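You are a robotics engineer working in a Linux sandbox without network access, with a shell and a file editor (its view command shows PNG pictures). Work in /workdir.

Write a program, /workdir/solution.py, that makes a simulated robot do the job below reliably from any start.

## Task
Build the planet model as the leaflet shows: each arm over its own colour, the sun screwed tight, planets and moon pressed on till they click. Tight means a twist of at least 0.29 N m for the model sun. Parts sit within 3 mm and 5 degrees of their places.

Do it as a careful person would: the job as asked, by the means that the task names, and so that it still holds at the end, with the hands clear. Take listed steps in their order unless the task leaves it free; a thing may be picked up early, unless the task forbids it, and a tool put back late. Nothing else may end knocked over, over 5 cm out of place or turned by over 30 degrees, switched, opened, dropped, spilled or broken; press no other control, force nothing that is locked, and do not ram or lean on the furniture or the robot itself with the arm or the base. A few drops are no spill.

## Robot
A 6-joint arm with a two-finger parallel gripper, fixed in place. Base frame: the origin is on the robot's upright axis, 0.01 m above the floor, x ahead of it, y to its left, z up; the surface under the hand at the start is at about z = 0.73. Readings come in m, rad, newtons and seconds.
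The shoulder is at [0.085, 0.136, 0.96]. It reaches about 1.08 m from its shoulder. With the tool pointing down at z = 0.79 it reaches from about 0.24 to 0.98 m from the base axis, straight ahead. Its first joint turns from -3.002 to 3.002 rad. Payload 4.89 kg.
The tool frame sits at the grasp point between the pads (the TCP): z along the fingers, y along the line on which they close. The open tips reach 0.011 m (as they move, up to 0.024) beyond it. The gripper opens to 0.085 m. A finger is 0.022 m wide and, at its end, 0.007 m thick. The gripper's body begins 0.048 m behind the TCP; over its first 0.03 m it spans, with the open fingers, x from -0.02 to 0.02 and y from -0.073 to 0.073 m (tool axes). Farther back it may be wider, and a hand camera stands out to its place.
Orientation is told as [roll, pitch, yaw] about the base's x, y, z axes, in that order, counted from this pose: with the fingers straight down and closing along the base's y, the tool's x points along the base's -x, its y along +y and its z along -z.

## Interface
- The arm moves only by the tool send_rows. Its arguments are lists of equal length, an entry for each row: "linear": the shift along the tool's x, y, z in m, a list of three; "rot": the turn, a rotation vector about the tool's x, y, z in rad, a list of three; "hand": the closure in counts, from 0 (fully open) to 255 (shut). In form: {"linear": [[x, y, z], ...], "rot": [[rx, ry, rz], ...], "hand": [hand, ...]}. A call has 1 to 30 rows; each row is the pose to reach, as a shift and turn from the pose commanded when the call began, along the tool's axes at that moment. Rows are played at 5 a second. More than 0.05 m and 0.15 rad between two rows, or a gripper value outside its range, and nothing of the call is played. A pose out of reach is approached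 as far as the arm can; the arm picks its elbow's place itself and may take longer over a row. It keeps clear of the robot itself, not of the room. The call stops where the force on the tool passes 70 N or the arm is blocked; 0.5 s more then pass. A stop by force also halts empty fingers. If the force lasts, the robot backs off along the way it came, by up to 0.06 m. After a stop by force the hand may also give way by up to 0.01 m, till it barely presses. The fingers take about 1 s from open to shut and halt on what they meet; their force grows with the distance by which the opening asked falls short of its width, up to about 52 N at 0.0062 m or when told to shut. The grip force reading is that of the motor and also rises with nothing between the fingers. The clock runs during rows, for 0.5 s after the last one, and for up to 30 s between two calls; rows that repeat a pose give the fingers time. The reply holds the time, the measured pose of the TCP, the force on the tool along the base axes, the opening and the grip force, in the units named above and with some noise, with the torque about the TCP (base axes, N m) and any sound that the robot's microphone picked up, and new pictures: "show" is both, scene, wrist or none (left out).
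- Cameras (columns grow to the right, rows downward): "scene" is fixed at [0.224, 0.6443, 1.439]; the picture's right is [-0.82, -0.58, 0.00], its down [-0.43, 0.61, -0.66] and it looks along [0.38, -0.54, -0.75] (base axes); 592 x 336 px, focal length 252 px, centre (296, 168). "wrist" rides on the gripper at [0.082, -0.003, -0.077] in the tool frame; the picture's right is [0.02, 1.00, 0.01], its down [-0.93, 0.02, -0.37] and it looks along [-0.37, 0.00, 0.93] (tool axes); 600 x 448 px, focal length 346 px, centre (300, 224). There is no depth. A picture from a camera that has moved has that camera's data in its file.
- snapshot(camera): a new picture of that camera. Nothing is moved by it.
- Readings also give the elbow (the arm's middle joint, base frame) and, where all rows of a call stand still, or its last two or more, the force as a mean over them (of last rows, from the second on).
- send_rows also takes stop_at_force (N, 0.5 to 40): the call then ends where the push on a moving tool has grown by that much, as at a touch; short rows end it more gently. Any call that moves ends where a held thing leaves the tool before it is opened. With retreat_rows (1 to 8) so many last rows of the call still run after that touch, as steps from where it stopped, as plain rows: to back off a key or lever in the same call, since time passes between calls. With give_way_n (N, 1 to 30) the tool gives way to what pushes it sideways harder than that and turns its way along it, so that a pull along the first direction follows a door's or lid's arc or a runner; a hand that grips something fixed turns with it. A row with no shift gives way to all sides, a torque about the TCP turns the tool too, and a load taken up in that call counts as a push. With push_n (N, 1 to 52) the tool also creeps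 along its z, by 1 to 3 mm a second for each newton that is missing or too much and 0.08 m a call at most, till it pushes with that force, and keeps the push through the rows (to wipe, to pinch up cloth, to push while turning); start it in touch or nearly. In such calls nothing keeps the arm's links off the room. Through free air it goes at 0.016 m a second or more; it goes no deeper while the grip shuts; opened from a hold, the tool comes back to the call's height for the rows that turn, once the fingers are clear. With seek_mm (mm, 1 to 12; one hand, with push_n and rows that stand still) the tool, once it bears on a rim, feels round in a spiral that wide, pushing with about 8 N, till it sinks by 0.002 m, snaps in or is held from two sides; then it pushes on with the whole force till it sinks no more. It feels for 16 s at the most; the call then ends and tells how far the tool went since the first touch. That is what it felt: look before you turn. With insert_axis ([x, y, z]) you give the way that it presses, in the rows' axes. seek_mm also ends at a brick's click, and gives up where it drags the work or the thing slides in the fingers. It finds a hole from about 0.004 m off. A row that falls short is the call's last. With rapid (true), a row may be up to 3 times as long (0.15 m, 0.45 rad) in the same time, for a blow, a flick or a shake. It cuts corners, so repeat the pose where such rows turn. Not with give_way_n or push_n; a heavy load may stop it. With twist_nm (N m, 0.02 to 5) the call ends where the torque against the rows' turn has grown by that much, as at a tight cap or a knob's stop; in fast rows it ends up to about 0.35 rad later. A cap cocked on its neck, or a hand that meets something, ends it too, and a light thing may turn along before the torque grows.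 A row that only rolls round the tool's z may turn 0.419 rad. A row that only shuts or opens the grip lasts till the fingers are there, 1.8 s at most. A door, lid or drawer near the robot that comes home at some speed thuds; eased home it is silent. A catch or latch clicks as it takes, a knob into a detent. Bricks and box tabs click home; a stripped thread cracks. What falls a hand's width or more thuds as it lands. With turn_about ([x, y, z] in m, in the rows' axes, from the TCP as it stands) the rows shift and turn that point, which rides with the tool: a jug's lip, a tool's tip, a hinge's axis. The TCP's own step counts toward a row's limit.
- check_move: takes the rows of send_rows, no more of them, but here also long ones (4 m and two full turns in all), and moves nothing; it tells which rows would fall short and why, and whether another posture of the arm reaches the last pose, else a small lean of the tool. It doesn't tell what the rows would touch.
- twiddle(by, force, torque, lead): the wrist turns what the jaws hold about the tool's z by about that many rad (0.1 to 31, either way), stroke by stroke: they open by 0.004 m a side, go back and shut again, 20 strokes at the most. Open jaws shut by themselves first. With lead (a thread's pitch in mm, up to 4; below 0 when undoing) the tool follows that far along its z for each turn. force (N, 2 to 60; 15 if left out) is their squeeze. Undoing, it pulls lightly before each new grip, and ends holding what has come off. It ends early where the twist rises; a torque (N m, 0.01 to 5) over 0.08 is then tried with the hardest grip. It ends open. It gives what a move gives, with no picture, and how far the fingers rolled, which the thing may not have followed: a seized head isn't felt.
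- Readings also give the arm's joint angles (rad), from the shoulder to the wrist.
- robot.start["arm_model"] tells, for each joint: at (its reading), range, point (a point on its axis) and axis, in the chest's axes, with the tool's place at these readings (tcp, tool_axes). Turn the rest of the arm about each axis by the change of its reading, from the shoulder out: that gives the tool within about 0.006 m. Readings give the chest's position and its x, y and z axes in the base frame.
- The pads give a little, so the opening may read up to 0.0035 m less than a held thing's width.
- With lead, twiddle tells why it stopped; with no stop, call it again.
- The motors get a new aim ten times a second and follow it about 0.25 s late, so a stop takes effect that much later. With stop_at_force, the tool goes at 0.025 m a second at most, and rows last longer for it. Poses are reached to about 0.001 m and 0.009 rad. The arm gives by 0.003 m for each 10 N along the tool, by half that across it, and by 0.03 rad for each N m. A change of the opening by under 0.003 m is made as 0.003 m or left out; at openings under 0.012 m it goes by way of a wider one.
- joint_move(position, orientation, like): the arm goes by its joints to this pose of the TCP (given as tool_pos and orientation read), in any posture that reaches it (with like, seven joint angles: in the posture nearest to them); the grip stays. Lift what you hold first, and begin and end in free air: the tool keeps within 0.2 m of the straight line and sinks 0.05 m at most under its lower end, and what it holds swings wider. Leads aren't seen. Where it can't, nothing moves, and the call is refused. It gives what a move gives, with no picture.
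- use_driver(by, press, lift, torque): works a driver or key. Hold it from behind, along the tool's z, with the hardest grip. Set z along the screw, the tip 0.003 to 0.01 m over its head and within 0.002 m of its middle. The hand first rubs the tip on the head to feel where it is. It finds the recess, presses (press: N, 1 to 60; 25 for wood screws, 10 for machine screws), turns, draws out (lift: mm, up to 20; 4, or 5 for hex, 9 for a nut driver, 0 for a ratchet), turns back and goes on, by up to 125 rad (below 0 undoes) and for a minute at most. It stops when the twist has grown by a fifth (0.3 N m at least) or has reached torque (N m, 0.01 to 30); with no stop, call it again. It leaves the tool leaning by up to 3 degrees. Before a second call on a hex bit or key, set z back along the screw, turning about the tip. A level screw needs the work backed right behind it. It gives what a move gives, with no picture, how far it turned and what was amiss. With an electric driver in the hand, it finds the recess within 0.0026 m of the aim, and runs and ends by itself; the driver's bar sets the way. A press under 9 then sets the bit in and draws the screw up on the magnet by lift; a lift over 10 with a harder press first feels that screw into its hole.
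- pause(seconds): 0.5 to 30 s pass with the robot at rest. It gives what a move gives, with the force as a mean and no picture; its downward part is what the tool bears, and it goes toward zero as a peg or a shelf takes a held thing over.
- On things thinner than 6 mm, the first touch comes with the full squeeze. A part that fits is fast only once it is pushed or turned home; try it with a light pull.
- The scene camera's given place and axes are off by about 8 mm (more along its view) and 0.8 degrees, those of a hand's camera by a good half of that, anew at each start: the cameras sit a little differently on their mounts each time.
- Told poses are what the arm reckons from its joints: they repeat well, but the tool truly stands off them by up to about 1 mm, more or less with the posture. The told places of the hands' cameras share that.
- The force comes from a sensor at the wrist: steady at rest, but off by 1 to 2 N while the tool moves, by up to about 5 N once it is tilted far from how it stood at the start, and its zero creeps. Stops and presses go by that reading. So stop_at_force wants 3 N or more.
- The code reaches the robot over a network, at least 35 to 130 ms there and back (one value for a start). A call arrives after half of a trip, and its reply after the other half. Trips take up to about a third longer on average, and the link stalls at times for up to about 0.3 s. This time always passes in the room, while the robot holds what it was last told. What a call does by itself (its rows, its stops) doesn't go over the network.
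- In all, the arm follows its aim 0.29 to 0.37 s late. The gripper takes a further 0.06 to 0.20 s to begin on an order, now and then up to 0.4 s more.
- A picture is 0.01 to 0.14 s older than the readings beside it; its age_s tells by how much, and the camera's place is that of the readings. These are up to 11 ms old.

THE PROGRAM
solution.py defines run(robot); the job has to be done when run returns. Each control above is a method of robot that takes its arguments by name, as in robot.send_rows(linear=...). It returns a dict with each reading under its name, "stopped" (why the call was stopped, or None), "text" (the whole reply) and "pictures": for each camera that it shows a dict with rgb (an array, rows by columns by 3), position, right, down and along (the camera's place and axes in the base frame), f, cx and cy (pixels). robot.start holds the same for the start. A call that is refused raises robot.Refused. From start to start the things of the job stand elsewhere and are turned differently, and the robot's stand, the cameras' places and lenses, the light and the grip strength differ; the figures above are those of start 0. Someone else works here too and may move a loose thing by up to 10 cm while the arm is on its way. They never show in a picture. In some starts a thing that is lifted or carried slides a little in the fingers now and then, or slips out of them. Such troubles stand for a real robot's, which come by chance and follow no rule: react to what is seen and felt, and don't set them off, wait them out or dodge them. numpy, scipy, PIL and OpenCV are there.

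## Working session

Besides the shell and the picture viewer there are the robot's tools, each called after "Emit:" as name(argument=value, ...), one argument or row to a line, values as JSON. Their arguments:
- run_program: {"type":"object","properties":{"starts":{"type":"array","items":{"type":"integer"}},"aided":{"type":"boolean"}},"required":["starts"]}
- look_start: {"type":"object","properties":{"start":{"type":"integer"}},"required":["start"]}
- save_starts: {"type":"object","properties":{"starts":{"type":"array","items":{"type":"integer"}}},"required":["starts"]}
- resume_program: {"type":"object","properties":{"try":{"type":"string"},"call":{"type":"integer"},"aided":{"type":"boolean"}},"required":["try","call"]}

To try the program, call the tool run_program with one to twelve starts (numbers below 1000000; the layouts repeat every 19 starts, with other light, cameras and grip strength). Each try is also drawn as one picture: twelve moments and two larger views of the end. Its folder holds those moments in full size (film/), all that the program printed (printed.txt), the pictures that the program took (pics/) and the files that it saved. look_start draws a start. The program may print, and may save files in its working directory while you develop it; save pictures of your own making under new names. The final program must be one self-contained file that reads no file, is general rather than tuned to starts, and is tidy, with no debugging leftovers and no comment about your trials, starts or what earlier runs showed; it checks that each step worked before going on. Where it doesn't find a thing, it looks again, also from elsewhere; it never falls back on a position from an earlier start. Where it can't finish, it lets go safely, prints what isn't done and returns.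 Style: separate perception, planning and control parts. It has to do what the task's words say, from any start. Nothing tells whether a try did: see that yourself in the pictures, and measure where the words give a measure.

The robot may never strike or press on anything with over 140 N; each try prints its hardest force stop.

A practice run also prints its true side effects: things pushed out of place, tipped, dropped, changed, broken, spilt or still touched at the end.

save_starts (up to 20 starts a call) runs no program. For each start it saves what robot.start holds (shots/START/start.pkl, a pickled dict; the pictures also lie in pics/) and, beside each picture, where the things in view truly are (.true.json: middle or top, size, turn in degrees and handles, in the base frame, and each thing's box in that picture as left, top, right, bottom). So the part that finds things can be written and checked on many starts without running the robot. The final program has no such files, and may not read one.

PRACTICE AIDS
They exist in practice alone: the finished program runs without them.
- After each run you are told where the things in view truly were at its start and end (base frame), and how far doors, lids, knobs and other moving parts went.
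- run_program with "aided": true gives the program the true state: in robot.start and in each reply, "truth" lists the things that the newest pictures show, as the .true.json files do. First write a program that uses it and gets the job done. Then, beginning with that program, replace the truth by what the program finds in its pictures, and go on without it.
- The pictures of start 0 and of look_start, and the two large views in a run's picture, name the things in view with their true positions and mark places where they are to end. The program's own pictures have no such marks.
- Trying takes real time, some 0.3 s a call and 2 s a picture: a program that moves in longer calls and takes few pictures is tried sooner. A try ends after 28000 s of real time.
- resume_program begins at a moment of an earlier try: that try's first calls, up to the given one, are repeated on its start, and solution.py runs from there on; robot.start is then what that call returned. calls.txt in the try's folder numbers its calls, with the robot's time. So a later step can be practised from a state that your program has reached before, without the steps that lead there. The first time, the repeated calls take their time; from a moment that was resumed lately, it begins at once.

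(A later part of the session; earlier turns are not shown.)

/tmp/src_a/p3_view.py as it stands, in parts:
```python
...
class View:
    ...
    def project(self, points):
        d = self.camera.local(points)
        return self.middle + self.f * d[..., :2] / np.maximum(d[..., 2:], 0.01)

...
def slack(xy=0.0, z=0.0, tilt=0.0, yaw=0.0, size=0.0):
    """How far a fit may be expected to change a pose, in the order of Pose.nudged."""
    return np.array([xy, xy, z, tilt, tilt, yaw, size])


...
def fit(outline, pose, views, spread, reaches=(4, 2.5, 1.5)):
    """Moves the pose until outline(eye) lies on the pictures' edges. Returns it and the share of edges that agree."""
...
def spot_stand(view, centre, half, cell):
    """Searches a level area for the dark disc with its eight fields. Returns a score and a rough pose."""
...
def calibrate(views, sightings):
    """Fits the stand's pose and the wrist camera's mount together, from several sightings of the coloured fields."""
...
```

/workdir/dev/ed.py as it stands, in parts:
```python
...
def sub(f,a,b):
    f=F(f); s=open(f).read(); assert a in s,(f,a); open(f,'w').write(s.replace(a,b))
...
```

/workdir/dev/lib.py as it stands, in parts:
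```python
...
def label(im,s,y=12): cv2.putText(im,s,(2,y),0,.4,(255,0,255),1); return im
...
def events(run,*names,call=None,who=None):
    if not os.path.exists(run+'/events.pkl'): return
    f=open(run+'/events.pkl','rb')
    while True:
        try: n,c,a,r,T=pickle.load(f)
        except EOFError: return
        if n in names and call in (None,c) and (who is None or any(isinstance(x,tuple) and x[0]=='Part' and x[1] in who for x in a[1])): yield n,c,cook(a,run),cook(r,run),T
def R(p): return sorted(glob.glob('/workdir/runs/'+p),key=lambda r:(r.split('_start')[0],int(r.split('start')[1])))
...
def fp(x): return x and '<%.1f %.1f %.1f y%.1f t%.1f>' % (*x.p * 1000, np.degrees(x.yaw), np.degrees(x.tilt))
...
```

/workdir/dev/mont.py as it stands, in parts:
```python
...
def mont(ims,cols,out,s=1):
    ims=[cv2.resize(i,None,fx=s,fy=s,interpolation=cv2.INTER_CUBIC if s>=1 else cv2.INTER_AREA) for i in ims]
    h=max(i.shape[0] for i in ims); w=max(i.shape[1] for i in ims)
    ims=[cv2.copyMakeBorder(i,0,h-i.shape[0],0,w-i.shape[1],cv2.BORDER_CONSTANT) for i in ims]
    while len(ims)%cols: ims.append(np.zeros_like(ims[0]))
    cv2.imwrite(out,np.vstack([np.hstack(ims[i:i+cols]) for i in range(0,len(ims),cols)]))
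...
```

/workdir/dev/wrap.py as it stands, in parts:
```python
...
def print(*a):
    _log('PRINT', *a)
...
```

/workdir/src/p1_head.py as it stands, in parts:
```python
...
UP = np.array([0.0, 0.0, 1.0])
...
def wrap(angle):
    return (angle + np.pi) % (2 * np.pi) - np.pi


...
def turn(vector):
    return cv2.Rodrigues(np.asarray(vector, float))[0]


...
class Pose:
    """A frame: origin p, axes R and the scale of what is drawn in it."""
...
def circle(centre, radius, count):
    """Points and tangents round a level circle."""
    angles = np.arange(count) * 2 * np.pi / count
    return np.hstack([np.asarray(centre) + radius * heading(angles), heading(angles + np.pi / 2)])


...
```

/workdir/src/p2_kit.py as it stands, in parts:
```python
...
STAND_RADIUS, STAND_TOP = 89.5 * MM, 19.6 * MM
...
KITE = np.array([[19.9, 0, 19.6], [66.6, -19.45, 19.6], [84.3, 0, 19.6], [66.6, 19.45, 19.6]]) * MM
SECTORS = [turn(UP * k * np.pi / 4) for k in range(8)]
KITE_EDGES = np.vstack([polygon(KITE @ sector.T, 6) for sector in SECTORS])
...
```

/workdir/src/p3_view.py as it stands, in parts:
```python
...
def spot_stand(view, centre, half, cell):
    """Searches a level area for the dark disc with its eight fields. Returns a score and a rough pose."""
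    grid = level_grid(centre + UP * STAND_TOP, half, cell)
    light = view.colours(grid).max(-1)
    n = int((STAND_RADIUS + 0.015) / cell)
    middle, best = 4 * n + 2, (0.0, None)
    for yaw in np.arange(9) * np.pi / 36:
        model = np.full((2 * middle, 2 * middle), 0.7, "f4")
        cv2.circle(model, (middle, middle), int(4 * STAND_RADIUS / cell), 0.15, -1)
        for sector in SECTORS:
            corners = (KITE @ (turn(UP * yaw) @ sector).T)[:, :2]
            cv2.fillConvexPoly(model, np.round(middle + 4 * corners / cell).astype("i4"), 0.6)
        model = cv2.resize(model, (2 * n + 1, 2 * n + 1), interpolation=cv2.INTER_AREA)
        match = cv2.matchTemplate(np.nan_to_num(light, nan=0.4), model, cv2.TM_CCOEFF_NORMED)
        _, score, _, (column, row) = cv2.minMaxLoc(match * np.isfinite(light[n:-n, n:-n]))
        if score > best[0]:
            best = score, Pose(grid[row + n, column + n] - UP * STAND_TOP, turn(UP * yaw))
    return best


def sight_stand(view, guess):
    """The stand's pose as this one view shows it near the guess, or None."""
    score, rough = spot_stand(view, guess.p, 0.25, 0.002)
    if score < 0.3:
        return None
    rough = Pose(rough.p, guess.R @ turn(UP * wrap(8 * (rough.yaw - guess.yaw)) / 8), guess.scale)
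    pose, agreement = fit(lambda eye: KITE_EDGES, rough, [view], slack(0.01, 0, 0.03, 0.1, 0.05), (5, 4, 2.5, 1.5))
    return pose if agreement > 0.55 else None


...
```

```bash
cd /workdir && cat dev/lib.py dev/wrap.py dev/build.py dev/lg.sh dev/pr.sh dev/ed.py; ls dev runs | head -150
```

```text
import pickle,glob,json,time,sys,os
for f in sorted(glob.glob('/workdir/src/p*.py')): exec(compile(open(f).read(),f,'exec'))
np.set_printoptions(precision=4,suppress=True,linewidth=200)
from mont import mont
def loadv(f,mount=Pose([0,0,0])):
    c=pickle.load(open(f,'rb'))
    v=View(c,mount,Pose(c['p'],c['R'])(box_corners(hand_boxes(c['w'])[:6]))); v.c=c; v.file=f
    return v
def truth(run):
    T={}
    for f in sorted(glob.glob(run+'/v*.pkl'))[::-1]:
        for t in pickle.load(open(f,'rb'))['truth'] or []:
            if 'size' in t: T[(t['name'],t['size'][0])]=t
    return list(T.values())
def tget(T,n): return ([t for t in T if n in t['name']]+[None])[0]
def calib(run):
    V=[loadv(f) for f in sorted(glob.glob(run+'/*_cal.pkl'))]
    t=tget(V[0].c['truth'],'stand')
    g=Pose([*t['centre'][:2],.745]); S=[]
    for v in V:
        s=sight_stand(v,g); S.append(s); g=s or g
    ok=[i for i,s in enumerate(S) if s]
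    st,mount,ag=calibrate([V[i] for i in ok],[S[i] for i in ok])
    return [V[i] for i in ok],st,mount,ag
def u8(im): return (np.nan_to_num(im)[...,::-1].clip(0,1)*255).astype('u1')
def data():
    for run,d in pickle.load(open('/workdir/tmp/data.pkl','rb')).items():
        yield run,Pose(**d['st']),Pose(**d['m']),Pose(**d['b']),d['T']
def facing(v,c,half,n):
    d=unit(c-v.camera.p); r=unit(np.cross(d,UP)); dn=np.cross(d,r)
    g=np.linspace(-half,half,n); X,Y=np.meshgrid(g,g)
    uv=v.project(c+X[...,None]*r+Y[...,None]*dn).astype('f4')
    return cv2.remap(v.c['rgb'][:,:,::-1].copy(),uv,None,cv2.INTER_CUBIC)
def label(im,s,y=12): cv2.putText(im,s,(2,y),0,.4,(255,0,255),1); return im
def true_poses(T,scale):
    out={}
    for t in T:
        n=t['name'].split()[-1]; c=np.array(t['centre'])
        if n=='arm':
            k=min(ARMS,key=lambda a:abs((a.pins[0,0]+.0192)*scale-t['size'][0])); y=np.radians(t['yaw'])
            p=c-heading(y)*((k.pins[0,0]+.0192)/2-.0144)*scale+(heading(y+np.pi/2)*.012*scale if len(k.pins)>1 else 0)-UP*.0141*scale
            P=Pose(p,turn(UP*y),scale)
        else:
            k=[k for k in PARTS if k.name.lower()==n]
            if not k: continue
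            k=k[0]
            P=Pose(c-UP*.00875*scale if n=='sleeve' else c+UP*(-.0007 if n=='sun' else .001)*np.cos(np.radians(t['tilt'])),turn(UP*np.radians(t['yaw'])),scale)
        P.t=t; out[k]=P
    return out
import warnings; warnings.simplefilter('ignore')
def views(run,pat,m,b):
    V=[loadv(f,m) for f in sorted(glob.glob(run+'/'+pat))]; w=np.ones(3,'f4')*.7
    for v in V:
        x=board_white(v,b); v.white=w=w if x is None else x
    return V
def draw(im,v,k,P,col=(255,0,255),z=1):
    for u in v.project(P(k.outline(P.local(v.camera.p))[:,:3])):
        if np.abs(u).max()<2000: cv2.circle(im,tuple(np.round((u+.5)*z-.5).astype(int).tolist()),0 if z==1 else 1,col,-1)
    return im
def part(n): return [p for p in PARTS if p.name==n][0]
_VC={}; _PF={}
def picfile(run,call):
    if run not in _PF:
        calls=[int(l.split()[0]) for l in open(run+'/log.txt') if "'show'" in l]
        files=sorted(glob.glob(run+'/pics/*_wrist.png'),key=lambda f:int(os.path.basename(f).split('_')[0]))
        _PF[run]=dict(zip(calls,files[max(len(files)-len(calls),1):]))
    return _PF[run][call]
def pic(run,call,hid=(),cam=None,white=None,told=None,f=None):
    key=(run,call)
    if key not in _VC:
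        if len(_VC)>150: _VC.clear()
        rgb=cv2.imread(picfile(run,call))[:,:,::-1].copy(); T=Pose(*told[1:])
        c=dict(rgb=rgb,f=f,cx=rgb.shape[1]/2,cy=rgb.shape[0]/2,position=T.p,right=T.R[:,0],down=T.R[:,1],along=T.R[:,2])
        v=View(c,T.inverse()@Pose(*cam[1:]),hid); v.c=c; v.call=call; _VC[key]=v
    v=_VC[key]; v.camera=Pose(*cam[1:]); v.white=white
    return v
def cook(x,run):
    if not isinstance(x,tuple): return x
    if x[0]=='Pose': return Pose(*x[1:])
    if x[0]=='Part': return part(x[1])
    if x[0]=='View': return pic(run,*x[1:])
    if x[0]=='dict': return {cook(k,run):cook(v,run) for k,v in x[1]}
    return [cook(v,run) for v in x[1]]
def events(run,*names,call=None,who=None):
    if not os.path.exists(run+'/events.pkl'): return
    f=open(run+'/events.pkl','rb')
    while True:
        try: n,c,a,r,T=pickle.load(f)
        except EOFError: return
        if n in names and call in (None,c) and (who is None or any(isinstance(x,tuple) and x[0]=='Part' and x[1] in who for x in a[1])): yield n,c,cook(a,run),cook(r,run),T
def R(p): return sorted(glob.glob('/workdir/runs/'+p),key=lambda r:(r.split('_start')[0],int(r.split('start')[1])))
def tru(T,k,s=1):
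    for (n,size),(c,t) in T.items():
        n=n.split()[-1]
        if n==k.name.lower() or (n=='arm' and isinstance(k,Arm) and abs((k.pins[0,0]+.0192)*s-size)<.005): return t
def crop(v,p,half=50,z=3,marks=()):
    im=cv2.resize(v.c['rgb'][:,:,::-1],None,fx=z,fy=z,interpolation=cv2.INTER_CUBIC)
    for (k,P),col in zip(marks,[(255,0,255),(0,255,0),(0,0,255)]*9):
        if P is not None: draw(im,v,k,P,col,z)
    u=np.clip(v.project(p),0,v.image.shape[1::-1]).astype(int); h=half*z
    return cv2.copyMakeBorder(im,h,h,h,h,0)[u[1]*z:u[1]*z+2*h,u[0]*z:u[0]*z+2*h].copy()
def state(run,call):
    f=open(run+'/states.pkl','rb'); best=None
    while True:
        try: x=pickle.load(f)
        except EOFError: break
        if x[0]<=call: best=x
    st=cook(best[2],run); sc=Scene(); sc.__dict__.update(st['scene']); kin=Kinematics.__new__(Kinematics); kin.__dict__.update(st['kin'])
    pl=Planner(sc,kin); pl.camera=st['camera']@st['mount']; return sc,pl
def fp(x): return x and '<%.1f %.1f %.1f y%.1f t%.1f>' % (*x.p * 1000, np.degrees(x.yaw), np.degrees(x.tilt))
def balls():
    for run,c,n,P,V,b,t in pickle.load(open('/workdir/tmp/balls.pkl','rb')):
        W=[]
        for d in V:
            v=View.__new__(View); v.__dict__.update(d); v.camera=Pose(**d['camera']); W.append(v)
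        yield run,c,part(n),Pose(**P),W,Pose(**b),t
def body_at(k,P): return placed(k.body,P)


# ---- dev recorder ----
import pickle as _pk, time as _time, traceback as _tb, builtins as _bi, base64 as _b64
np.set_printoptions(precision=4, suppress=True, linewidth=250)
_D = dict(call=0, t=0.0, truth={}, log=None, ev=[], b=None, depth=0)
LIMIT = 1700
def _log(*a):
    if _D['log'] is None: _D['log'] = open('log.txt', 'w')
    _bi.print('%4d %6.1f' % (_D['call'], _D['t']), *a, file=_D['log'], flush=True)
def print(*a):
    _log('PRINT', *a)
def _fmt(x):
    if isinstance(x, Pose): return '<%.1f %.1f %.1f y%.1f t%.1f>' % (*x.p * 1000, np.degrees(x.yaw), np.degrees(x.tilt))
    if isinstance(x, (Sleeve, Ball)): return x.name
    if isinstance(x, View): return 'v%d' % getattr(x, 'call', 0)
    if isinstance(x, Target): return 'T%d' % len(x.goals)
    if isinstance(x, (float, np.floating)): return '%.4g' % x
    if isinstance(x, np.ndarray): return str(x) if x.size < 5 else '[%d]' % len(x)
    if isinstance(x, dict): return '{' + ', '.join(_fmt(k) + ':' + _fmt(v) for k, v in x.items()) + '}'
    if isinstance(x, (list, tuple)): return '(' + ' '.join(map(_fmt, x)) + ')'
    if isinstance(x, (Builder, Scout, Hand, Planner)): return ''
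    return str(x)
def _raw(x):
    if isinstance(x, Pose): return ('Pose', x.p, x.R, x.scale)
    if isinstance(x, (Sleeve, Ball)): return ('Part', x.name)
    if isinstance(x, View): return ('View', getattr(x, 'call', 0), getattr(x, 'hid', ()), _raw(x.camera), x.white, _raw(x.told), x.f)
    if isinstance(x, dict): return ('dict', [(_raw(k), _raw(v)) for k, v in x.items()])
    if isinstance(x, (list, tuple)): return ('list', [_raw(v) for v in x])
    if isinstance(x, (Builder, Scout, Hand, Planner)): return None
    return x
def _cook(x, view=None):
    if not isinstance(x, tuple): return x
    if x[0] == 'Pose': return Pose(*x[1:])
    if x[0] == 'Part': return [p for p in PARTS if p.name == x[1]][0]
    if x[0] == 'View': return view(*x[1:])
    if x[0] == 'dict': return {_cook(k, view): _cook(v, view) for k, v in x[1]}
    return [_cook(v, view) for v in x[1]]
def _true(part):
    s = _D['b'].scene.stand.scale if _D['b'].scene.stand else 1
    for (n, size), (c, t) in _D['truth'].items():
        n = n.split()[-1]
        if part == n or (part != 'stand' and (n == part.name.lower() or (n == 'arm' and isinstance(part, Arm) and abs((part.pins[0, 0] + .0192) * s - size) < .005))):
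            return 'TRUE@%d %s y%s t%s z%s' % (c, t['centre'], t['yaw'], t['tilt'], t['foot_top_z'])
    return ''
def _spy(owner, name, keep=False, pre=False, extra=None):
    f = owner[name] if isinstance(owner, dict) else getattr(owner, name)
    def g(*a, **k):
        if name == 'locate': a, k = (*a, k.get('centre'), k.get('reach', .3), list(k.get('guesses', ())), list(k.get('skipped', ()))), {}
        if pre: _log('>', name, _fmt(a))
        t0 = _time.process_time(); r = f(*a, **k); dt = _time.process_time() - t0
        if not pre: _log(name, _fmt(a), '->', _fmt(r), '%.1fs' % dt if dt > 1 else '', extra(a, r) if extra else '')
        if keep:
            with open('events.pkl', 'ab') as o: _pk.dump((name, _D['call'], _raw(a), _raw(r), dict(_D['truth'])), o)
        return r
    owner.__setitem__(name, g) if isinstance(owner, dict) else setattr(owner, name, g)
_part_truth = lambda a, r: _true([x for x in a if isinstance(x, (Sleeve, Ball))][0])
def _setup():
    G = globals()
    for n in ('confirm', 'measure_held', 'measure_pin', 'shows_mounted', 'orient_ball', 'orient_ring', 'locate_on_peg'): _spy(G, n, True, extra=_part_truth)
    for n in ('track_stand', 'calibrate'): _spy(G, n, True, extra=lambda a, r: _true('stand'))
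    for n in ('locate', 'refine_board', 'find_leaflet', 'read_sectors', 'recover_stand', 'sight_stand'): _spy(G, n, True)
    _spy(Scout, 'inspect', extra=_part_truth); _spy(Scout, 'refresh', True); _spy(Scout, 'identify', True, extra=lambda a, r: '%.2f' % measure(a[1], a[0].scene.loose[a[1]], a[2])[1] if a[1] in a[0].scene.loose else 'gone')
    for n in ('install', 'rehouse', 'pick', 'set_down', 'clear_away'): _spy(Builder, n, pre=True)
    _spy(Builder, 'tighten')
    _spy(Builder, 'lower', extra=lambda a, r: 'end' + _fmt(a[0].hand.load)); _spy(Planner, 'grasp'); _spy(Planner, 'route')
    vi = View.__init__
    def v(self, picture, mount=HERE, hidden=()):
        vi(self, picture, mount, hidden); self.call = _D['call']; self.hid = hidden
    View.__init__ = v
    persist = Builder.persist
    def p(self, subject, step, part=None):
        if part is None: return persist(self, subject, step)
        s = self.scout
        with open('states.pkl', 'ab') as o: _pk.dump((_D['call'], part.name, _raw(dict(scene=self.scene.__dict__, mount=s.mount, camera=s.camera, white=s.white, kin=self.planner.kinematics.__dict__))), o)
        if part.name == STOP: raise Setback('dev stop')
        return persist(self, subject, step, part)
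    Builder.persist = p
class _Robot:
    def __init__(s, r): s.r = r; s.start = r.start; s.Refused = r.Refused
    def send_rows(s, **k):
        if _D['call'] > LIMIT: raise SystemError('too long')
        r = s.r.send_rows(**k); _D['call'] += 1; _D['t'] = r['time']
        if k.get('show'):
            for t in r.get('truth') or []:
                if 'size' in t: _D['truth'][(t['name'], t['size'][0])] = (_D['call'], t)
        opts = {a: b for a, b in k.items() if a not in ('linear', 'rot', 'hand')}
        more = [l[:150] for l in r['text'].split('\n') if not l.startswith(('time', 'tool_pos', 'orient', 'wrist_f', 'ft_t', 'grip_w', 'finger_f', 'joint', 'elbow', 'chest', 'mean f', 'truth'))]
        _log('    .', len(k['hand']), k['hand'][0], opts or '', r['tool_pos'], r['orientation'], 'F', r['wrist_force'], 'T', r['ft_torque'][2], 'w', r['grip_width'], (r['stopped'] or '')[:70], more or '')
        return r
_run = run
def run(robot):
    _setup()
    init = Builder.__init__
    def i(self, r):
        _D['b'] = self
        if not STATE: return init(self, r)
        _D['call'], _, st = _pk.loads(_b64.b64decode(STATE)); st = _cook(st)
        self.scene = Scene(); self.scene.__dict__.update(st['scene']); kin = Kinematics.__new__(Kinematics); kin.__dict__.update(st['kin'])
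        r.start = dict(r.start); r.start['pictures'] = {c: robot.snapshot(camera=c)['pictures'][c] for c in ('scene', 'wrist')}; _D['call'] += 2
        Kinematics.__init__ = lambda k, s: k.__dict__.update(st['kin'])
        init(self, r); self.scene.__dict__.update(st['scene']); self.scout.mount, self.scout.white = st['mount'], st['white']; self.planner.camera = st['camera'] @ st['mount']
        Scout.survey = lambda s: None
    Builder.__init__ = i
    try: _run(_Robot(robot))
    except Exception:
        _log(_tb.format_exc()); _bi.print(_tb.format_exc()[-120:])
"""build.py [final] | [stop=NAME] [resume=RUN:CALL]"""
import sys,glob,pickle,base64
s=''.join(open(f).read().rstrip('\n')+'\n\n\n' for f in sorted(glob.glob('/workdir/src/p*.py'))).rstrip('\n')+'\n'
o=dict(a.split('=') for a in sys.argv[1:] if '=' in a); st=None
if 'resume' in o:
    run,call=o['resume'].split(':'); f=open(f'/workdir/runs/{run}/states.pkl','rb')
    while True:
        x=pickle.load(f)
        if str(x[0])==call or x[1]==call: st=base64.b64encode(pickle.dumps(x)).decode(); print('resume',run,x[0],x[1]); break
if 'final' not in sys.argv: s+=f'STOP={o.get("stop")!r}\nSTATE={st!r}\n'+open('/workdir/dev/wrap.py').read()
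open('/workdir/solution.py','w').write(s); compile(s,'s','exec'); print(s.count('\n'),'lines')
if 'extra' in o: open('/workdir/solution.py','a').write(open('/workdir/dev/'+o['extra']).read())
#!/bin/bash
# lg.sh RUN FROM TO [width]
grep -v "route\|refresh (\|locate ((" /workdir/runs/$1/log.txt | awk -v a=$2 -v b=$3 '$1>=a && $1<=b' | sed 's/stopped in row \([0-9]*\): \(.\{28\}\)[^[]*\[.stopped[^,]*/STOP\1 \2 /; s/stop_at_force/saf/' | cut -c1-${4:-200}
#!/bin/bash
for r in /workdir/runs/$1; do echo "== $(basename $r) $(tail -1 $r/log.txt | cut -c1-12)"; grep -h "PRINT\|DROP\|tighten\|Error" $r/log.txt | cut -c1-110 | awk '{c=$1; $1="";$2=""; sub("PRINT ",""); if($0==p){n++}else{if(NR>1)printf "%s; ",(n>1?" x" n:""); printf "%s%s",c,$0;n=1}; p=$0} END{print (n>1?" x" n:"")}' | sed 's/  / /g'; done
import glob
def F(n): return glob.glob(f'/workdir/src/p{n}*.py')[0] if isinstance(n,int) else n
def sub(f,a,b):
    f=F(f); s=open(f).read(); assert a in s,(f,a); open(f,'w').write(s.replace(a,b))
def between(f,a,b,new):
    f=F(f); s=open(f).read(); i=s.index(a); j=s.index(b,i+1) if b else len(s); open(f,'w').write(s[:i]+new+s[j:])
dev:
base0.py
base1.py
build.py
c1.py
e1.py
e10.py
e11.py
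e12.py
e13.py
e14.py
e2.py
e3.py
e4.py
e5.py
e6.py
e7.py
e8.py
e9.py
ed.py
feat.py
lg.sh
lib.py
mkset.py
mont.py
pr.sh
prep.py
st.py
t_b.py
t_board2.py
t_bv.py
t_cal.py
t_cal2.py
t_col.py
t_dep.py
t_det.py
t_dim.py
t_fp.py
t_h.py
t_held.py
t_leaf.py
t_loc.py
t_mm.py
t_moon.py
t_neck.py
t_or.py
t_ori.py
t_ori2.py
t_peg.py
t_pin.py
t_pin2.py
t_plan.py
t_roll.py
t_sat.py
t_show.py
t_sm.py
t_sm2.py
t_st.py
t_stand.py
t_sun.py
t_surv.py
t_top.py
t_top2.py
t_tum.py
train.py
vis0.py
wrap.py
x_balls.py
x_drop.py
x_flip.py

runs:
002_start0
003_start0
004_start0
005_start0
006_start0
008_start14
008_start15
009_start0
010_start0
011_start0
012_start0
012_start19
012_start38
013_start38
014_start38
015_start38
016_start1
016_start10
016_start14
016_start15
016_start2
016_start3
016_start4
016_start5
016_start6
016_start7
016_start8
016_start9
017_start15
017_start18
017_start21
017_start26
017_start3
017_start4
017_start5
017_start6
017_start8
018_start0
018_start14
018_start5
019_start0
020_start0
020_start1
020_start14
020_start15
020_start2
020_start3
020_start4
020_start5
020_start8
020_start9
021_start0
021_start2
021_start9
022_start9
023_start0
023_start14
023_start2
023_start3
023_start4
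023_start8
024_start11
024_start12
024_start13
024_start16
024_start17
024_start3
024_start4
024_start7
025_start11
025_start12
025_start13
025_start16
025_start17
025_start20
025_start24
025_start25
026_start22
```

```bash
cd /workdir && dev/lg.sh 027_start36 0 40 220 | head -60; cat dev/x_drop.py
```

```text
   1    2.1     . 2 255  [0.4859, -0.2586, 1.024] [0.0, 0.0, 0.0] F [-0.1, 0.1, 0.1] T 0.0 w 0.0  
   2    5.7     . 13 255  [0.7611, 0.2167, 1.0797] [-0.005, 0.349, 0.274] F [-1.2, 0.2, -0.5] T 0.01 w 0.0  
   3    6.8     . 2 255 {'show': 'wrist'} [0.7612, 0.2162, 1.0799] [-0.003, 0.349, 0.274] F [-1.2, 0.4, -0.4] T 0.03 w 0.0  
   3    6.8 sight_stand (v3 <774.0 220.0 745.0 y10.0 t0.0>) -> <775.4 196.3 745.0 y7.6 t0.6>  
   4    8.5     . 5 255  [0.8069, 0.0394, 0.9792] [0.0, 0.299, 0.246] F [-1.0, 0.6, -0.5] T 0.03 w 0.0  
   5    9.6     . 2 255 {'show': 'wrist'} [0.8065, 0.0401, 0.9793] [-0.002, 0.297, 0.246] F [-1.1, 0.7, -0.1] T 0.05 w 0.0  
   5    9.6 sight_stand (v5 <775.4 196.3 745.0 y7.6 t0.6>) -> <773.0 207.2 745.0 y7.5 t0.4>  
   6   13.4     . 15 255  [0.7407, 0.3074, 0.9449] [0.003, -0.4, -1.257] F [1.8, 0.6, -0.6] T -0.13 w 0.0  
   7   14.5     . 2 255  [0.7408, 0.3052, 0.8992] [0.002, -0.4, -1.253] F [1.4, 1.0, -0.2] T -0.12 w 0.0  
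   8   15.6     . 2 255 {'show': 'wrist'} [0.7408, 0.3053, 0.8994] [0.002, -0.398, -1.253] F [1.6, 1.0, -0.2] T -0.13 w 0.0  
   8   15.6 sight_stand (v8 <775.4 196.3 745.0 y7.6 t0.6>) -> None  
   9   19.0     . 13 255  [0.7818, 0.1995, 0.9708] [0.002, 0.302, -2.351] F [0.1, -0.1, -0.8] T -0.02 w 0.0  
  10   20.1     . 2 255 {'show': 'wrist'} [0.7817, 0.1998, 0.9707] [0.004, 0.302, -2.349] F [-0.3, 0.1, -0.6] T -0.04 w 0.0  
  10   20.1 sight_stand (v10 <775.4 196.3 745.0 y7.6 t0.6>) -> <771.2 207.8 745.0 y7.5 t0.5>  
  11   25.4     . 23 255  [0.7253, 0.3511, 0.9828] [-0.005, 0.3, 0.248] F [-0.8, 0.0, -0.1] T 0.02 w 0.0  
  12   26.6     . 2 255 {'show': 'wrist'} [0.7251, 0.3509, 0.983] [-0.005, 0.3, 0.246] F [-1.1, 0.1, -0.1] T 0.02 w 0.0  
  12   26.6 sight_stand (v12 <775.4 196.3 745.0 y7.6 t0.6>) -> None  
  13   30.3     . 15 255  [0.794, 0.0821, 0.9453] [-0.005, -0.4, 1.751] F [-1.7, -0.4, 0.0] T -0.08 w 0.0  
  14   31.4     . 2 255  [0.794, 0.0821, 0.8995] [0.0, -0.4, 1.749] F [-1.8, -0.8, -0.1] T -0.11 w 0.0  
  15   32.5     . 2 255 {'show': 'wrist'} [0.7939, 0.0821, 0.8995] [-0.002, -0.4, 1.749] F [-1.6, -1.1, 0.2] T -0.09 w 0.0  
  15   32.5 sight_stand (v15 <775.4 196.3 745.0 y7.6 t0.6>) -> None  
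  16   35.9     . 13 255  [0.7822, 0.1926, 0.9718] [0.0, 0.299, 2.849] F [1.4, 0.1, -0.7] T -0.04 w 0.0  
  17   37.0     . 2 255 {'show': 'wrist'} [0.7823, 0.1924, 0.9717] [-0.002, 0.297, 2.847] F [1.5, -0.1, -0.9] T -0.06 w 0.0  
  17   37.0 sight_stand (v17 <775.4 196.3 745.0 y7.6 t0.6>) -> <776.9 208.3 745.0 y7.5 t0.7>  
  18   43.6     . 29 255  [0.6664, -0.4052, 1.0803] [0.0, 0.351, -0.543] F [-1.8, -0.4, -0.1] T -0.07 w 0.0  
  19   44.8     . 2 255 {'show': 'wrist'} [0.6664, -0.405, 1.0806] [0.0, 0.351, -0.541] F [-1.7, -0.4, -0.2] T -0.07 w 0.0  
  19   44.8 sight_stand (v19 <798.0 -484.0 745.0 y5.0 t0.0>) -> None  
  20   48.4     . 10 255  [0.6369, -0.0012, 1.0805] [-0.002, 0.353, -0.002] F [-1.4, 0.1, -0.3] T 0.01 w 0.0  
  21   50.4     . 2 255 {'show': 'wrist'} [0.6364, -0.0005, 1.0803] [-0.002, 0.353, -0.002] F [-1.2, 0.4, -0.5] T 0.02 w 0.0  
  21   50.4 sight_stand (v21 <650.0 0.0 745.0 y0.0 t0.0>) -> None  
  22   53.6     . 8 255  [0.5593, 0.3053, 1.0794] [-0.002, 0.347, 0.499] F [-0.6, 0.4, -0.4] T 0.03 w 0.0  
  23   55.6     . 2 255 {'show': 'wrist'} [0.5585, 0.306, 1.0796] [-0.002, 0.347, 0.499] F [-0.8, 0.2, -0.5] T 0.02 w 0.0  
  23   55.6 sight_stand (v23 <570.4 311.6 745.0 y0.0 t0.0>) -> None  
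  24   58.6     . 7 255  [0.3461, 0.5348, 1.0802] [0.0, 0.349, 0.999] F [-0.1, 0.8, -0.8] T 0.0 w 0.0  
  25   60.6     . 2 255 {'show': 'wrist'} [0.3436, 0.5352, 1.0802] [-0.002, 0.349, 0.999] F [0.8, 0.8, -0.8] T -0.03 w 0.0  
  25   60.6 sight_stand (v25 <351.2 547.0 745.0 y0.0 t0.0>) -> None  
  26   65.3     . 20 255  [0.5586, -0.3056, 1.0797] [0.002, 0.352, -0.502] F [-1.6, 0.1, -0.2] T -0.03 w 0.0  
  27   66.5     . 2 255 {'show': 'wrist'} [0.5588, -0.3053, 1.0797] [0.0, 0.351, -0.502] F [-1.7, 0.0, -0.2] T -0.05 w 0.0  
  27   66.5 sight_stand (v27 <570.4 -311.6 745.0 y0.0 t0.0>) -> None  
  28   68.8     . 8 255  [0.3435, -0.5357, 1.0802] [0.0, 0.353, -1.002] F [-1.2, -0.2, -0.1] T -0.05 w 0.0  
  29   69.9     . 2 255 {'show': 'wrist'} [0.3437, -0.5357, 1.08] [0.002, 0.352, -0.998] F [-1.2, -0.2, 0.0] T -0.05 w 0.0  
  29   69.9 sight_stand (v29 <351.2 -547.0 745.0 y0.0 t0.0>) -> None  
  29   69.9 PRINT survey: the stand is nowhere to be seen
  30   71.1     . 2 255  [0.3437, -0.5357, 1.08] [0.002, 0.352, -0.998] F [-1.2, -0.1, -0.1] T -0.04 w 0.0  
  31   76.8     . 20 255  [0.7619, 0.2149, 1.0797] [0.003, 0.348, 0.279] F [-1.0, 0.5, -0.5] T 0.03 w 0.0  
  32   78.8     . 2 255 {'show': 'wrist'} [0.7618, 0.2163, 1.0795] [0.003, 0.348, 0.279] F [-1.1, 0.4, -0.5] T 0.03 w 0.0  
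  32   78.8 sight_stand (v32 <774.0 220.0 745.0 y10.0 t0.0>) -> <774.9 196.5 745.0 y7.6 t0.4>  
  33   80.6     . 5 255  [0.8063, 0.0401, 0.9788] [0.002, 0.305, 0.25] F [-0.5, 0.1, -0.2] T 0.02 w 0.0  
  34   81.7     . 2 255 {'show': 'wrist'} [0.8063, 0.0402, 0.9797] [-0.003, 0.302, 0.25] F [-0.8, 0.5, -0.4] T 0.02 w 0.0  
  34   81.7 sight_stand (v34 <774.9 196.5 745.0 y7.6 t0.4>) -> <772.9 207.5 745.0 y7.5 t0.4>  
  35   85.5     . 15 255  [0.7406, 0.3055, 0.9449] [0.003, -0.402, -1.255] F [1.8, 0.8, -0.7] T -0.14 w 0.0  
  36   86.6     . 2 255  [0.7406, 0.3056, 0.9001] [0.002, -0.4, -1.251] F [1.7, 1.2, -0.3] T -0.13 w 0.0  
  37   87.7     . 2 255 {'show': 'wrist'} [0.7407, 0.3056, 0.9003] [0.004, -0.4, -1.251] F [1.9, 1.1, -0.5] T -0.14 w 0.0  
  37   87.7 sight_stand (v37 <774.9 196.5 745.0 y7.6 t0.4>) -> None  
  38   91.1     . 13 255  [0.7807, 0.2005, 0.9715] [0.002, 0.304, -2.351] F [-0.2, -0.4, -0.4] T 0.0 w 0.0  
  39   92.2     . 2 255 {'show': 'wrist'} [0.7807, 0.2008, 0.9713] [0.002, 0.302, -2.349] F [-0.3, -0.2, -0.7] T -0.01 w 0.0  
  39   92.2 sight_stand (v39 <774.9 196.5 745.0 y7.6 t0.4>) -> <771.5 207.9 745.0 y7.5 t0.5>  
  40   97.6     . 23 255  [0.7251, 0.3506, 0.9828] [0.0, 0.3, 0.253] F [-1.0, 0.2, -0.8] T 0.01 w 0.0  

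LIMIT = 2200
_pick, _send = Builder.pick, _Robot.send_rows
_X = dict(n=None, rng=None, done=set())
_see = Scout.see_load
def _see_load(self, carried):
    r = _see(self, carried)
    if not carried:
        _X['rng'] = _X['rng'] or np.random.default_rng(int(self.scene.stand.p[0] * 1e6))
        _X['n'] = None
        if self.hand.part not in _X['done'] and _X['rng'].random() < 0.3: _X['n'] = int(_X['rng'].integers(3, 30))
        _X['done'].add(self.hand.part)
    return r
Scout.see_load = _see_load
def _send_rows(s, **k):
    hand = _D['b'].hand
    if not hand.part: _X['n'] = None
    if _X['n'] is None or k.get('show'): return _send(s, **k)
    n = _X['n']
    if n >= len(k['hand']):
        _X['n'] -= len(k['hand']); return _send(s, **k)
    _X['n'] = None; _log('DROP', hand.part.name)
    c = int(np.interp(hand.opening / MM + 7, [0, 9, 13.3, 18.3, 25.4, 35.1, 52.3, 68.3, 85], [255, 230, 215, 200, 180, 150, 100, 50, 0]))
    m = min(n + 2, len(k['hand']))
    _send(s, **{**k, 'linear': k['linear'][:m], 'rot': k['rot'][:m], 'hand': [255] * n + [c] * (m - n)})
    r = dict(_send(s, linear=[[0, 0, 0]] * 2, rot=[[0, 0, 0]] * 2, hand=[255] * 2)); r['stopped'] = 'dev drop'
    return r
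_Robot.send_rows = _send_rows
```

```bash
cd /workdir/dev && cat > t_ss.py <<'E'
from lib import *
ims=[]
for run in R(sys.argv[1]):
    for n,c,a,r,T in events(run,'sight_stand'):
        if c>20: break
        v,g=a
        score,rough=spot_stand(v,g.p,0.25,0.002)
        rough2 = Pose(rough.p, g.R @ turn(UP * wrap(8 * (rough.yaw - g.yaw)) / 8), g.scale)
        pose, ag = fit(lambda eye: KITE_EDGES, rough2, [v], slack(0.01, 0, 0.03, 0.1, 0.05), (5, 4, 2.5, 1.5))
        print(c,fp(g),'%.3f'%g.scale,'%.2f'%score,fp(rough2),fp(pose),'%.3f %.2f'%(pose.scale,ag))
        im=v.c['rgb'][:,:,::-1].copy()
        for P,col in ((rough2,(0,0,255)),(pose,(0,255,0))):
            for u in v.project(P(KITE_EDGES[:,:3])): cv2.circle(im,tuple(u.round().astype(int).tolist()),0,col,-1)
        ims.append(label(im,str(c)))
cv2.imwrite('/workdir/tmp/m.png',mont(ims[:6],3))
E
python t_ss.py 027_start36; cat mont.py
```

```text
3 <774.0 220.0 745.0 y10.0 t0.0> 1.000 0.56 <772.0 196.0 745.0 y5.0 t0.0> <775.4 196.3 745.0 y7.6 t0.6> 1.074 0.91
5 <775.4 196.3 745.0 y7.6 t0.6> 1.074 0.49 <771.4 206.3 745.0 y10.0 t0.6> <773.0 207.2 745.0 y7.5 t0.4> 1.084 0.89
8 <775.4 196.3 745.0 y7.6 t0.6> 1.074 0.40 <765.4 222.3 745.0 y30.0 t0.6> <764.6 220.1 745.0 y29.5 t0.6> 1.090 0.19
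10 <775.4 196.3 745.0 y7.6 t0.6> 1.074 0.48 <773.4 208.3 745.0 y10.0 t0.6> <771.2 207.8 745.0 y7.5 t0.5> 1.091 0.92
12 <775.4 196.3 745.0 y7.6 t0.6> 1.074 0.39 <757.4 204.3 745.0 y30.0 t0.6> <756.6 202.1 745.0 y28.2 t0.3> 1.076 0.17
15 <775.4 196.3 745.0 y7.6 t0.6> 1.074 0.46 <779.4 186.3 745.0 y30.0 t0.6> <779.3 186.7 745.0 y29.4 t1.1> 1.098 0.18
17 <775.4 196.3 745.0 y7.6 t0.6> 1.074 0.54 <779.4 206.3 745.0 y10.0 t0.6> <776.9 208.3 745.0 y7.5 t0.7> 1.091 0.93
19 <798.0 -484.0 745.0 y5.0 t0.0> 1.000 0.11 <772.0 -408.0 745.0 y25.0 t0.0> <771.9 -414.1 745.0 y21.0 t0.1> 1.031 0.10
import sys,cv2,numpy as np,glob,pickle
def load(f):
    if f.endswith('.pkl'): return pickle.load(open(f,'rb'))['rgb'][:,:,::-1].copy()
    return cv2.imread(f)
def mont(ims,cols,out,s=1):
    ims=[cv2.resize(i,None,fx=s,fy=s,interpolation=cv2.INTER_CUBIC if s>=1 else cv2.INTER_AREA) for i in ims]
    h=max(i.shape[0] for i in ims); w=max(i.shape[1] for i in ims)
    ims=[cv2.copyMakeBorder(i,0,h-i.shape[0],0,w-i.shape[1],cv2.BORDER_CONSTANT) for i in ims]
    while len(ims)%cols: ims.append(np.zeros_like(ims[0]))
    cv2.imwrite(out,np.vstack([np.hstack(ims[i:i+cols]) for i in range(0,len(ims),cols)]))
if __name__=='__main__':
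    mont([load(f) for f in sys.argv[4:]],int(sys.argv[2]),sys.argv[1],float(sys.argv[3]))Traceback (most recent call last):
  File "/workdir/dev/t_ss.py", line 15, in <module>
    cv2.imwrite('/workdir/tmp/m.png',mont(ims[:6],3))
                                     ~~~~^^^^^^^^^^^
TypeError: mont() missing 1 required positional argument: 'out'
```

```bash
cd /workdir/dev && python - <<'E'
from ed import *
sub(3,"""    n = int((STAND_RADIUS + 0.015) / cell)
    middle, best = 4 * n + 2, (0.0, None)
    for yaw in np.arange(9) * np.pi / 36:
        model = np.full((2 * middle, 2 * middle), 0.7, "f4")
        cv2.circle(model, (middle, middle), int(4 * STAND_RADIUS / cell), 0.15, -1)
        for sector in SECTORS:
            corners = (KITE @ (turn(UP * yaw) @ sector).T)[:, :2]
""","""    n = int((STAND_RADIUS + 0.02) / cell)
    middle, best = 4 * n + 2, (0.0, None)
    for yaw, scale in product(np.arange(9) * np.pi / 36, np.linspace(0.88, 1.12, 5)):
        model = np.full((2 * middle, 2 * middle), 0.7, "f4")
        cv2.circle(model, (middle, middle), int(4 * scale * STAND_RADIUS / cell), 0.15, -1)
        for sector in SECTORS:
            corners = scale * (KITE @ (turn(UP * yaw) @ sector).T)[:, :2]
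""")
sub(3,"Pose(grid[row + n, column + n] - UP * STAND_TOP, turn(UP * yaw))","Pose(grid[row + n, column + n] - UP * STAND_TOP, turn(UP * yaw), scale)")
sub(3,"wrap(8 * (rough.yaw - guess.yaw)) / 8), guess.scale)","wrap(8 * (rough.yaw - guess.yaw)) / 8), rough.scale)")
E
cat > t_ss.py <<'E'
from lib import *
for run in R(sys.argv[1]):
    out=[];V=[];S=[];t0=time.time()
    for n,c,a,r,T in events(run,'sight_stand'):
        if len(out)>=7: break
        v,g=a
        score,rough=spot_stand(v,g.p,0.25,0.002)
        rough2 = Pose(rough.p, g.R @ turn(UP * wrap(8 * (rough.yaw - g.yaw)) / 8), rough.scale)
        pose, ag = fit(lambda eye: KITE_EDGES, rough2, [v], slack(0.01, 0, 0.03, 0.1, 0.05), (5, 4, 2.5, 1.5))
        out.append('%.2f/%.2f/%.2f'%(score,pose.scale,ag))
        if ag>.55: V.append(v);S.append(pose)
    if len(V)<3: print(run[14:],out); continue
    st,m,ag=calibrate(V,S)
    t=[t for (n,s),(c,t) in T.items() if 'stand' in n][0]
    print(run[14:],*out,fp(st),'%.3f %.2f'%(st.scale,ag),t['foot_top_z'],'%.1f'%(time.time()-t0))
E
python t_ss.py '02[457]*'
```

```text
024_start3 0.64/0.99/0.90 0.64/0.98/0.90 0.51/0.96/0.88 0.68/0.98/0.90 0.56/0.98/0.89 0.62/0.96/0.85 0.68/0.98/0.89 <603.5 196.1 744.9 y9.2 t0.0> 1.007 0.97 [0.745, 0.895] 0.5
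024_start4 0.62/1.02/0.88 0.65/1.02/0.88 0.55/1.03/0.91 0.58/1.02/0.92 0.57/1.02/0.88 0.64/1.03/0.89 0.72/1.02/0.91 <657.6 -242.1 748.1 y31.7 t0.0> 1.012 0.97 [0.748, 0.899] 0.5
024_start7 0.73/0.93/0.92 0.79/0.93/0.91 0.58/0.93/0.86 0.74/0.93/0.91 0.66/0.92/0.86 0.70/0.94/0.90 0.73/0.93/0.90 <604.8 225.5 750.0 y36.1 t0.0> 0.950 0.98 [0.75, 0.893] 0.5
024_start11 0.56/0.99/0.86 0.76/0.98/0.88 0.55/0.96/0.91 0.73/0.98/0.91 0.60/0.98/0.89 0.68/0.97/0.91 0.74/0.98/0.91 <665.9 240.3 740.8 y3.2 t0.0> 0.998 0.98 [0.741, 0.89] 0.5
024_start12 0.82/1.00/0.94 0.86/1.01/0.89 0.59/1.03/0.89 0.79/1.01/0.93 0.71/1.01/0.87 0.75/1.03/0.88 0.82/1.01/0.92 <743.2 236.8 754.9 y6.0 t0.0> 0.983 0.99 [0.755, 0.902] 0.5
024_start13 0.44/0.87/0.17 0.72/0.98/0.90 0.76/0.98/0.89 0.62/0.99/0.86 0.68/0.98/0.91 0.63/0.98/0.87 0.76/0.99/0.87 <660.8 143.0 747.8 y-4.8 t0.0> 0.969 0.98 [0.747, 0.893] 0.5
024_start16 0.80/1.01/0.93 0.85/1.01/0.89 0.63/1.02/0.89 0.75/1.01/0.91 0.69/1.01/0.89 0.75/1.03/0.88 0.80/1.01/0.93 <678.6 184.8 749.0 y-1.5 t0.0> 1.011 0.98 [0.749, 0.9] 0.5
024_start17 []
025_start11 0.55/0.99/0.86 0.76/0.98/0.87 0.55/0.97/0.92 0.73/0.98/0.91 0.60/0.98/0.88 0.68/0.97/0.89 0.74/0.98/0.92 <666.0 240.1 740.7 y3.2 t0.0> 0.999 0.97 [0.741, 0.89] 0.5
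025_start12 0.81/1.00/0.92 0.86/1.01/0.89 0.59/1.03/0.89 0.79/1.01/0.91 0.71/1.01/0.87 0.75/1.03/0.87 0.83/1.01/0.92 <743.3 236.7 754.9 y5.9 t0.0> 0.984 0.98 [0.755, 0.902] 0.5
025_start13 0.44/0.89/0.15 0.72/0.98/0.90 0.76/0.98/0.88 0.61/0.99/0.87 0.68/0.98/0.91 0.63/0.98/0.86 0.76/0.99/0.85 <660.8 143.0 747.6 y-4.8 t0.0> 0.968 0.97 [0.747, 0.893] 0.5
025_start16 0.80/1.01/0.93 0.84/1.01/0.89 0.63/1.02/0.89 0.76/1.01/0.94 0.69/1.01/0.87 0.74/1.02/0.87 0.79/1.01/0.92 <678.6 184.9 749.0 y-1.5 t0.0> 1.010 0.98 [0.749, 0.9] 0.5
025_start17 0.73/1.05/0.87 0.77/1.06/0.86 0.63/1.06/0.89 0.74/1.06/0.90 0.66/1.06/0.87 0.74/1.06/0.85 0.79/1.06/0.88 <773.5 202.4 753.0 y7.7 t0.0> 1.025 0.98 [0.753, 0.907] 0.6
025_start20 0.66/0.95/0.91 0.68/0.94/0.85 0.54/0.93/0.20 0.64/0.95/0.88 0.55/0.95/0.86 0.69/0.95/0.87 0.69/0.95/0.87 <638.6 -289.6 740.1 y32.3 t0.0> 0.949 0.98 [0.74, 0.883] 0.5
025_start24 0.80/1.01/0.87 0.84/1.01/0.87 0.61/1.01/0.89 0.74/1.02/0.88 0.73/1.01/0.91 0.75/1.01/0.86 0.78/1.02/0.87 <721.3 190.1 756.3 y4.4 t0.0> 0.998 0.97 [0.756, 0.905] 0.6
025_start25 0.68/0.98/0.87 0.79/0.96/0.87 0.59/0.95/0.89 0.72/0.96/0.90 0.59/0.96/0.84 0.70/0.95/0.89 0.76/0.96/0.89 <452.0 582.1 740.1 y34.5 t0.0> 1.014 0.97 [0.74, 0.891] 0.5
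027_start31 0.73/1.01/0.91 0.66/1.02/0.84 0.52/1.05/0.87 0.67/1.02/0.86 0.57/1.02/0.85 0.70/1.05/0.84 0.68/1.02/0.89 <742.7 236.2 754.3 y5.9 t0.0> 0.981 0.99 [0.755, 0.902] 0.5
027_start32 0.55/0.97/0.90 0.71/0.97/0.86 0.52/1.01/0.88 0.60/0.97/0.86 0.47/0.97/0.83 0.70/1.00/0.89 0.65/0.97/0.86 <660.6 142.9 747.4 y40.2 t0.0> 0.968 0.97 [0.747, 0.893] 0.5
027_start33 0.62/1.01/0.94 0.66/1.01/0.89 0.58/1.04/0.93 0.65/1.01/0.93 0.61/1.01/0.87 0.64/1.04/0.91 0.70/1.01/0.92 <444.1 -417.2 750.3 y15.9 t0.0> 1.000 0.98 [0.75, 0.9] 0.5
027_start34 0.66/0.96/0.85 0.69/0.96/0.86 0.55/0.93/0.83 0.72/0.95/0.82 0.57/0.95/0.85 0.71/0.93/0.85 0.75/0.96/0.85 <613.7 224.6 743.5 y0.3 t0.0> 0.978 0.96 [0.743, 0.89] 0.5
027_start35 0.70/1.01/0.84 0.57/1.01/0.81 0.55/1.00/0.84 0.71/1.01/0.85 0.59/1.01/0.82 0.66/1.00/0.83 0.72/1.01/0.84 <677.5 185.3 748.9 y-1.5 t0.0> 1.009 0.97 [0.749, 0.9] 0.5
027_start36 0.71/1.07/0.90 0.68/1.08/0.89 0.58/1.10/0.90 0.71/1.09/0.92 0.58/1.09/0.89 0.67/1.11/0.90 0.75/1.09/0.93 <774.5 203.0 753.7 y7.7 t0.0> 1.024 0.98 [0.753, 0.907] 0.5
027_start37 0.79/1.04/0.91 0.79/1.05/0.88 0.60/1.06/0.87 0.78/1.04/0.90 0.72/1.04/0.89 0.73/1.06/0.88 0.81/1.04/0.89 <700.6 302.5 754.7 y15.2 t0.0> 1.021 0.97 [0.755, 0.908] 0.5
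027_start39 0.76/0.94/0.94 0.81/0.93/0.89 0.63/0.91/0.87 0.73/0.93/0.94 0.68/0.93/0.87 0.73/0.92/0.90 0.74/0.93/0.92 <638.6 -288.8 740.3 y32.4 t0.0> 0.953 0.98 [0.74, 0.883] 0.5
027_start40 0.68/0.96/0.91 0.70/0.96/0.89 0.58/0.96/0.86 0.63/0.96/0.90 0.49/0.96/0.85 0.72/0.96/0.86 0.66/0.97/0.91 <664.3 254.1 746.8 y6.8 t0.0> 0.949 0.98 [0.747, 0.889] 0.5
027_start41 0.74/1.01/0.94 0.71/1.01/0.88 0.56/1.01/0.90 0.74/1.01/0.94 0.64/1.01/0.90 0.74/1.01/0.86 0.69/1.01/0.93 <604.0 196.3 745.0 y9.3 t0.0> 1.007 0.97 [0.745, 0.895] 0.5
027_start42 0.71/1.01/0.94 0.82/1.01/0.88 0.64/1.01/0.89 0.68/1.01/0.91 0.60/1.01/0.85 0.74/1.01/0.89 0.77/1.01/0.91 <657.8 -241.9 748.7 y31.7 t0.0> 1.006 0.98 [0.748, 0.899] 0.5
027_start43 0.82/1.01/0.95 0.87/1.01/0.91 0.62/1.03/0.88 0.76/1.01/0.93 0.71/1.01/0.89 0.75/1.03/0.90 0.83/1.01/0.93 <720.1 190.3 756.9 y4.5 t0.0> 0.993 0.98 [0.756, 0.905] 0.5
```

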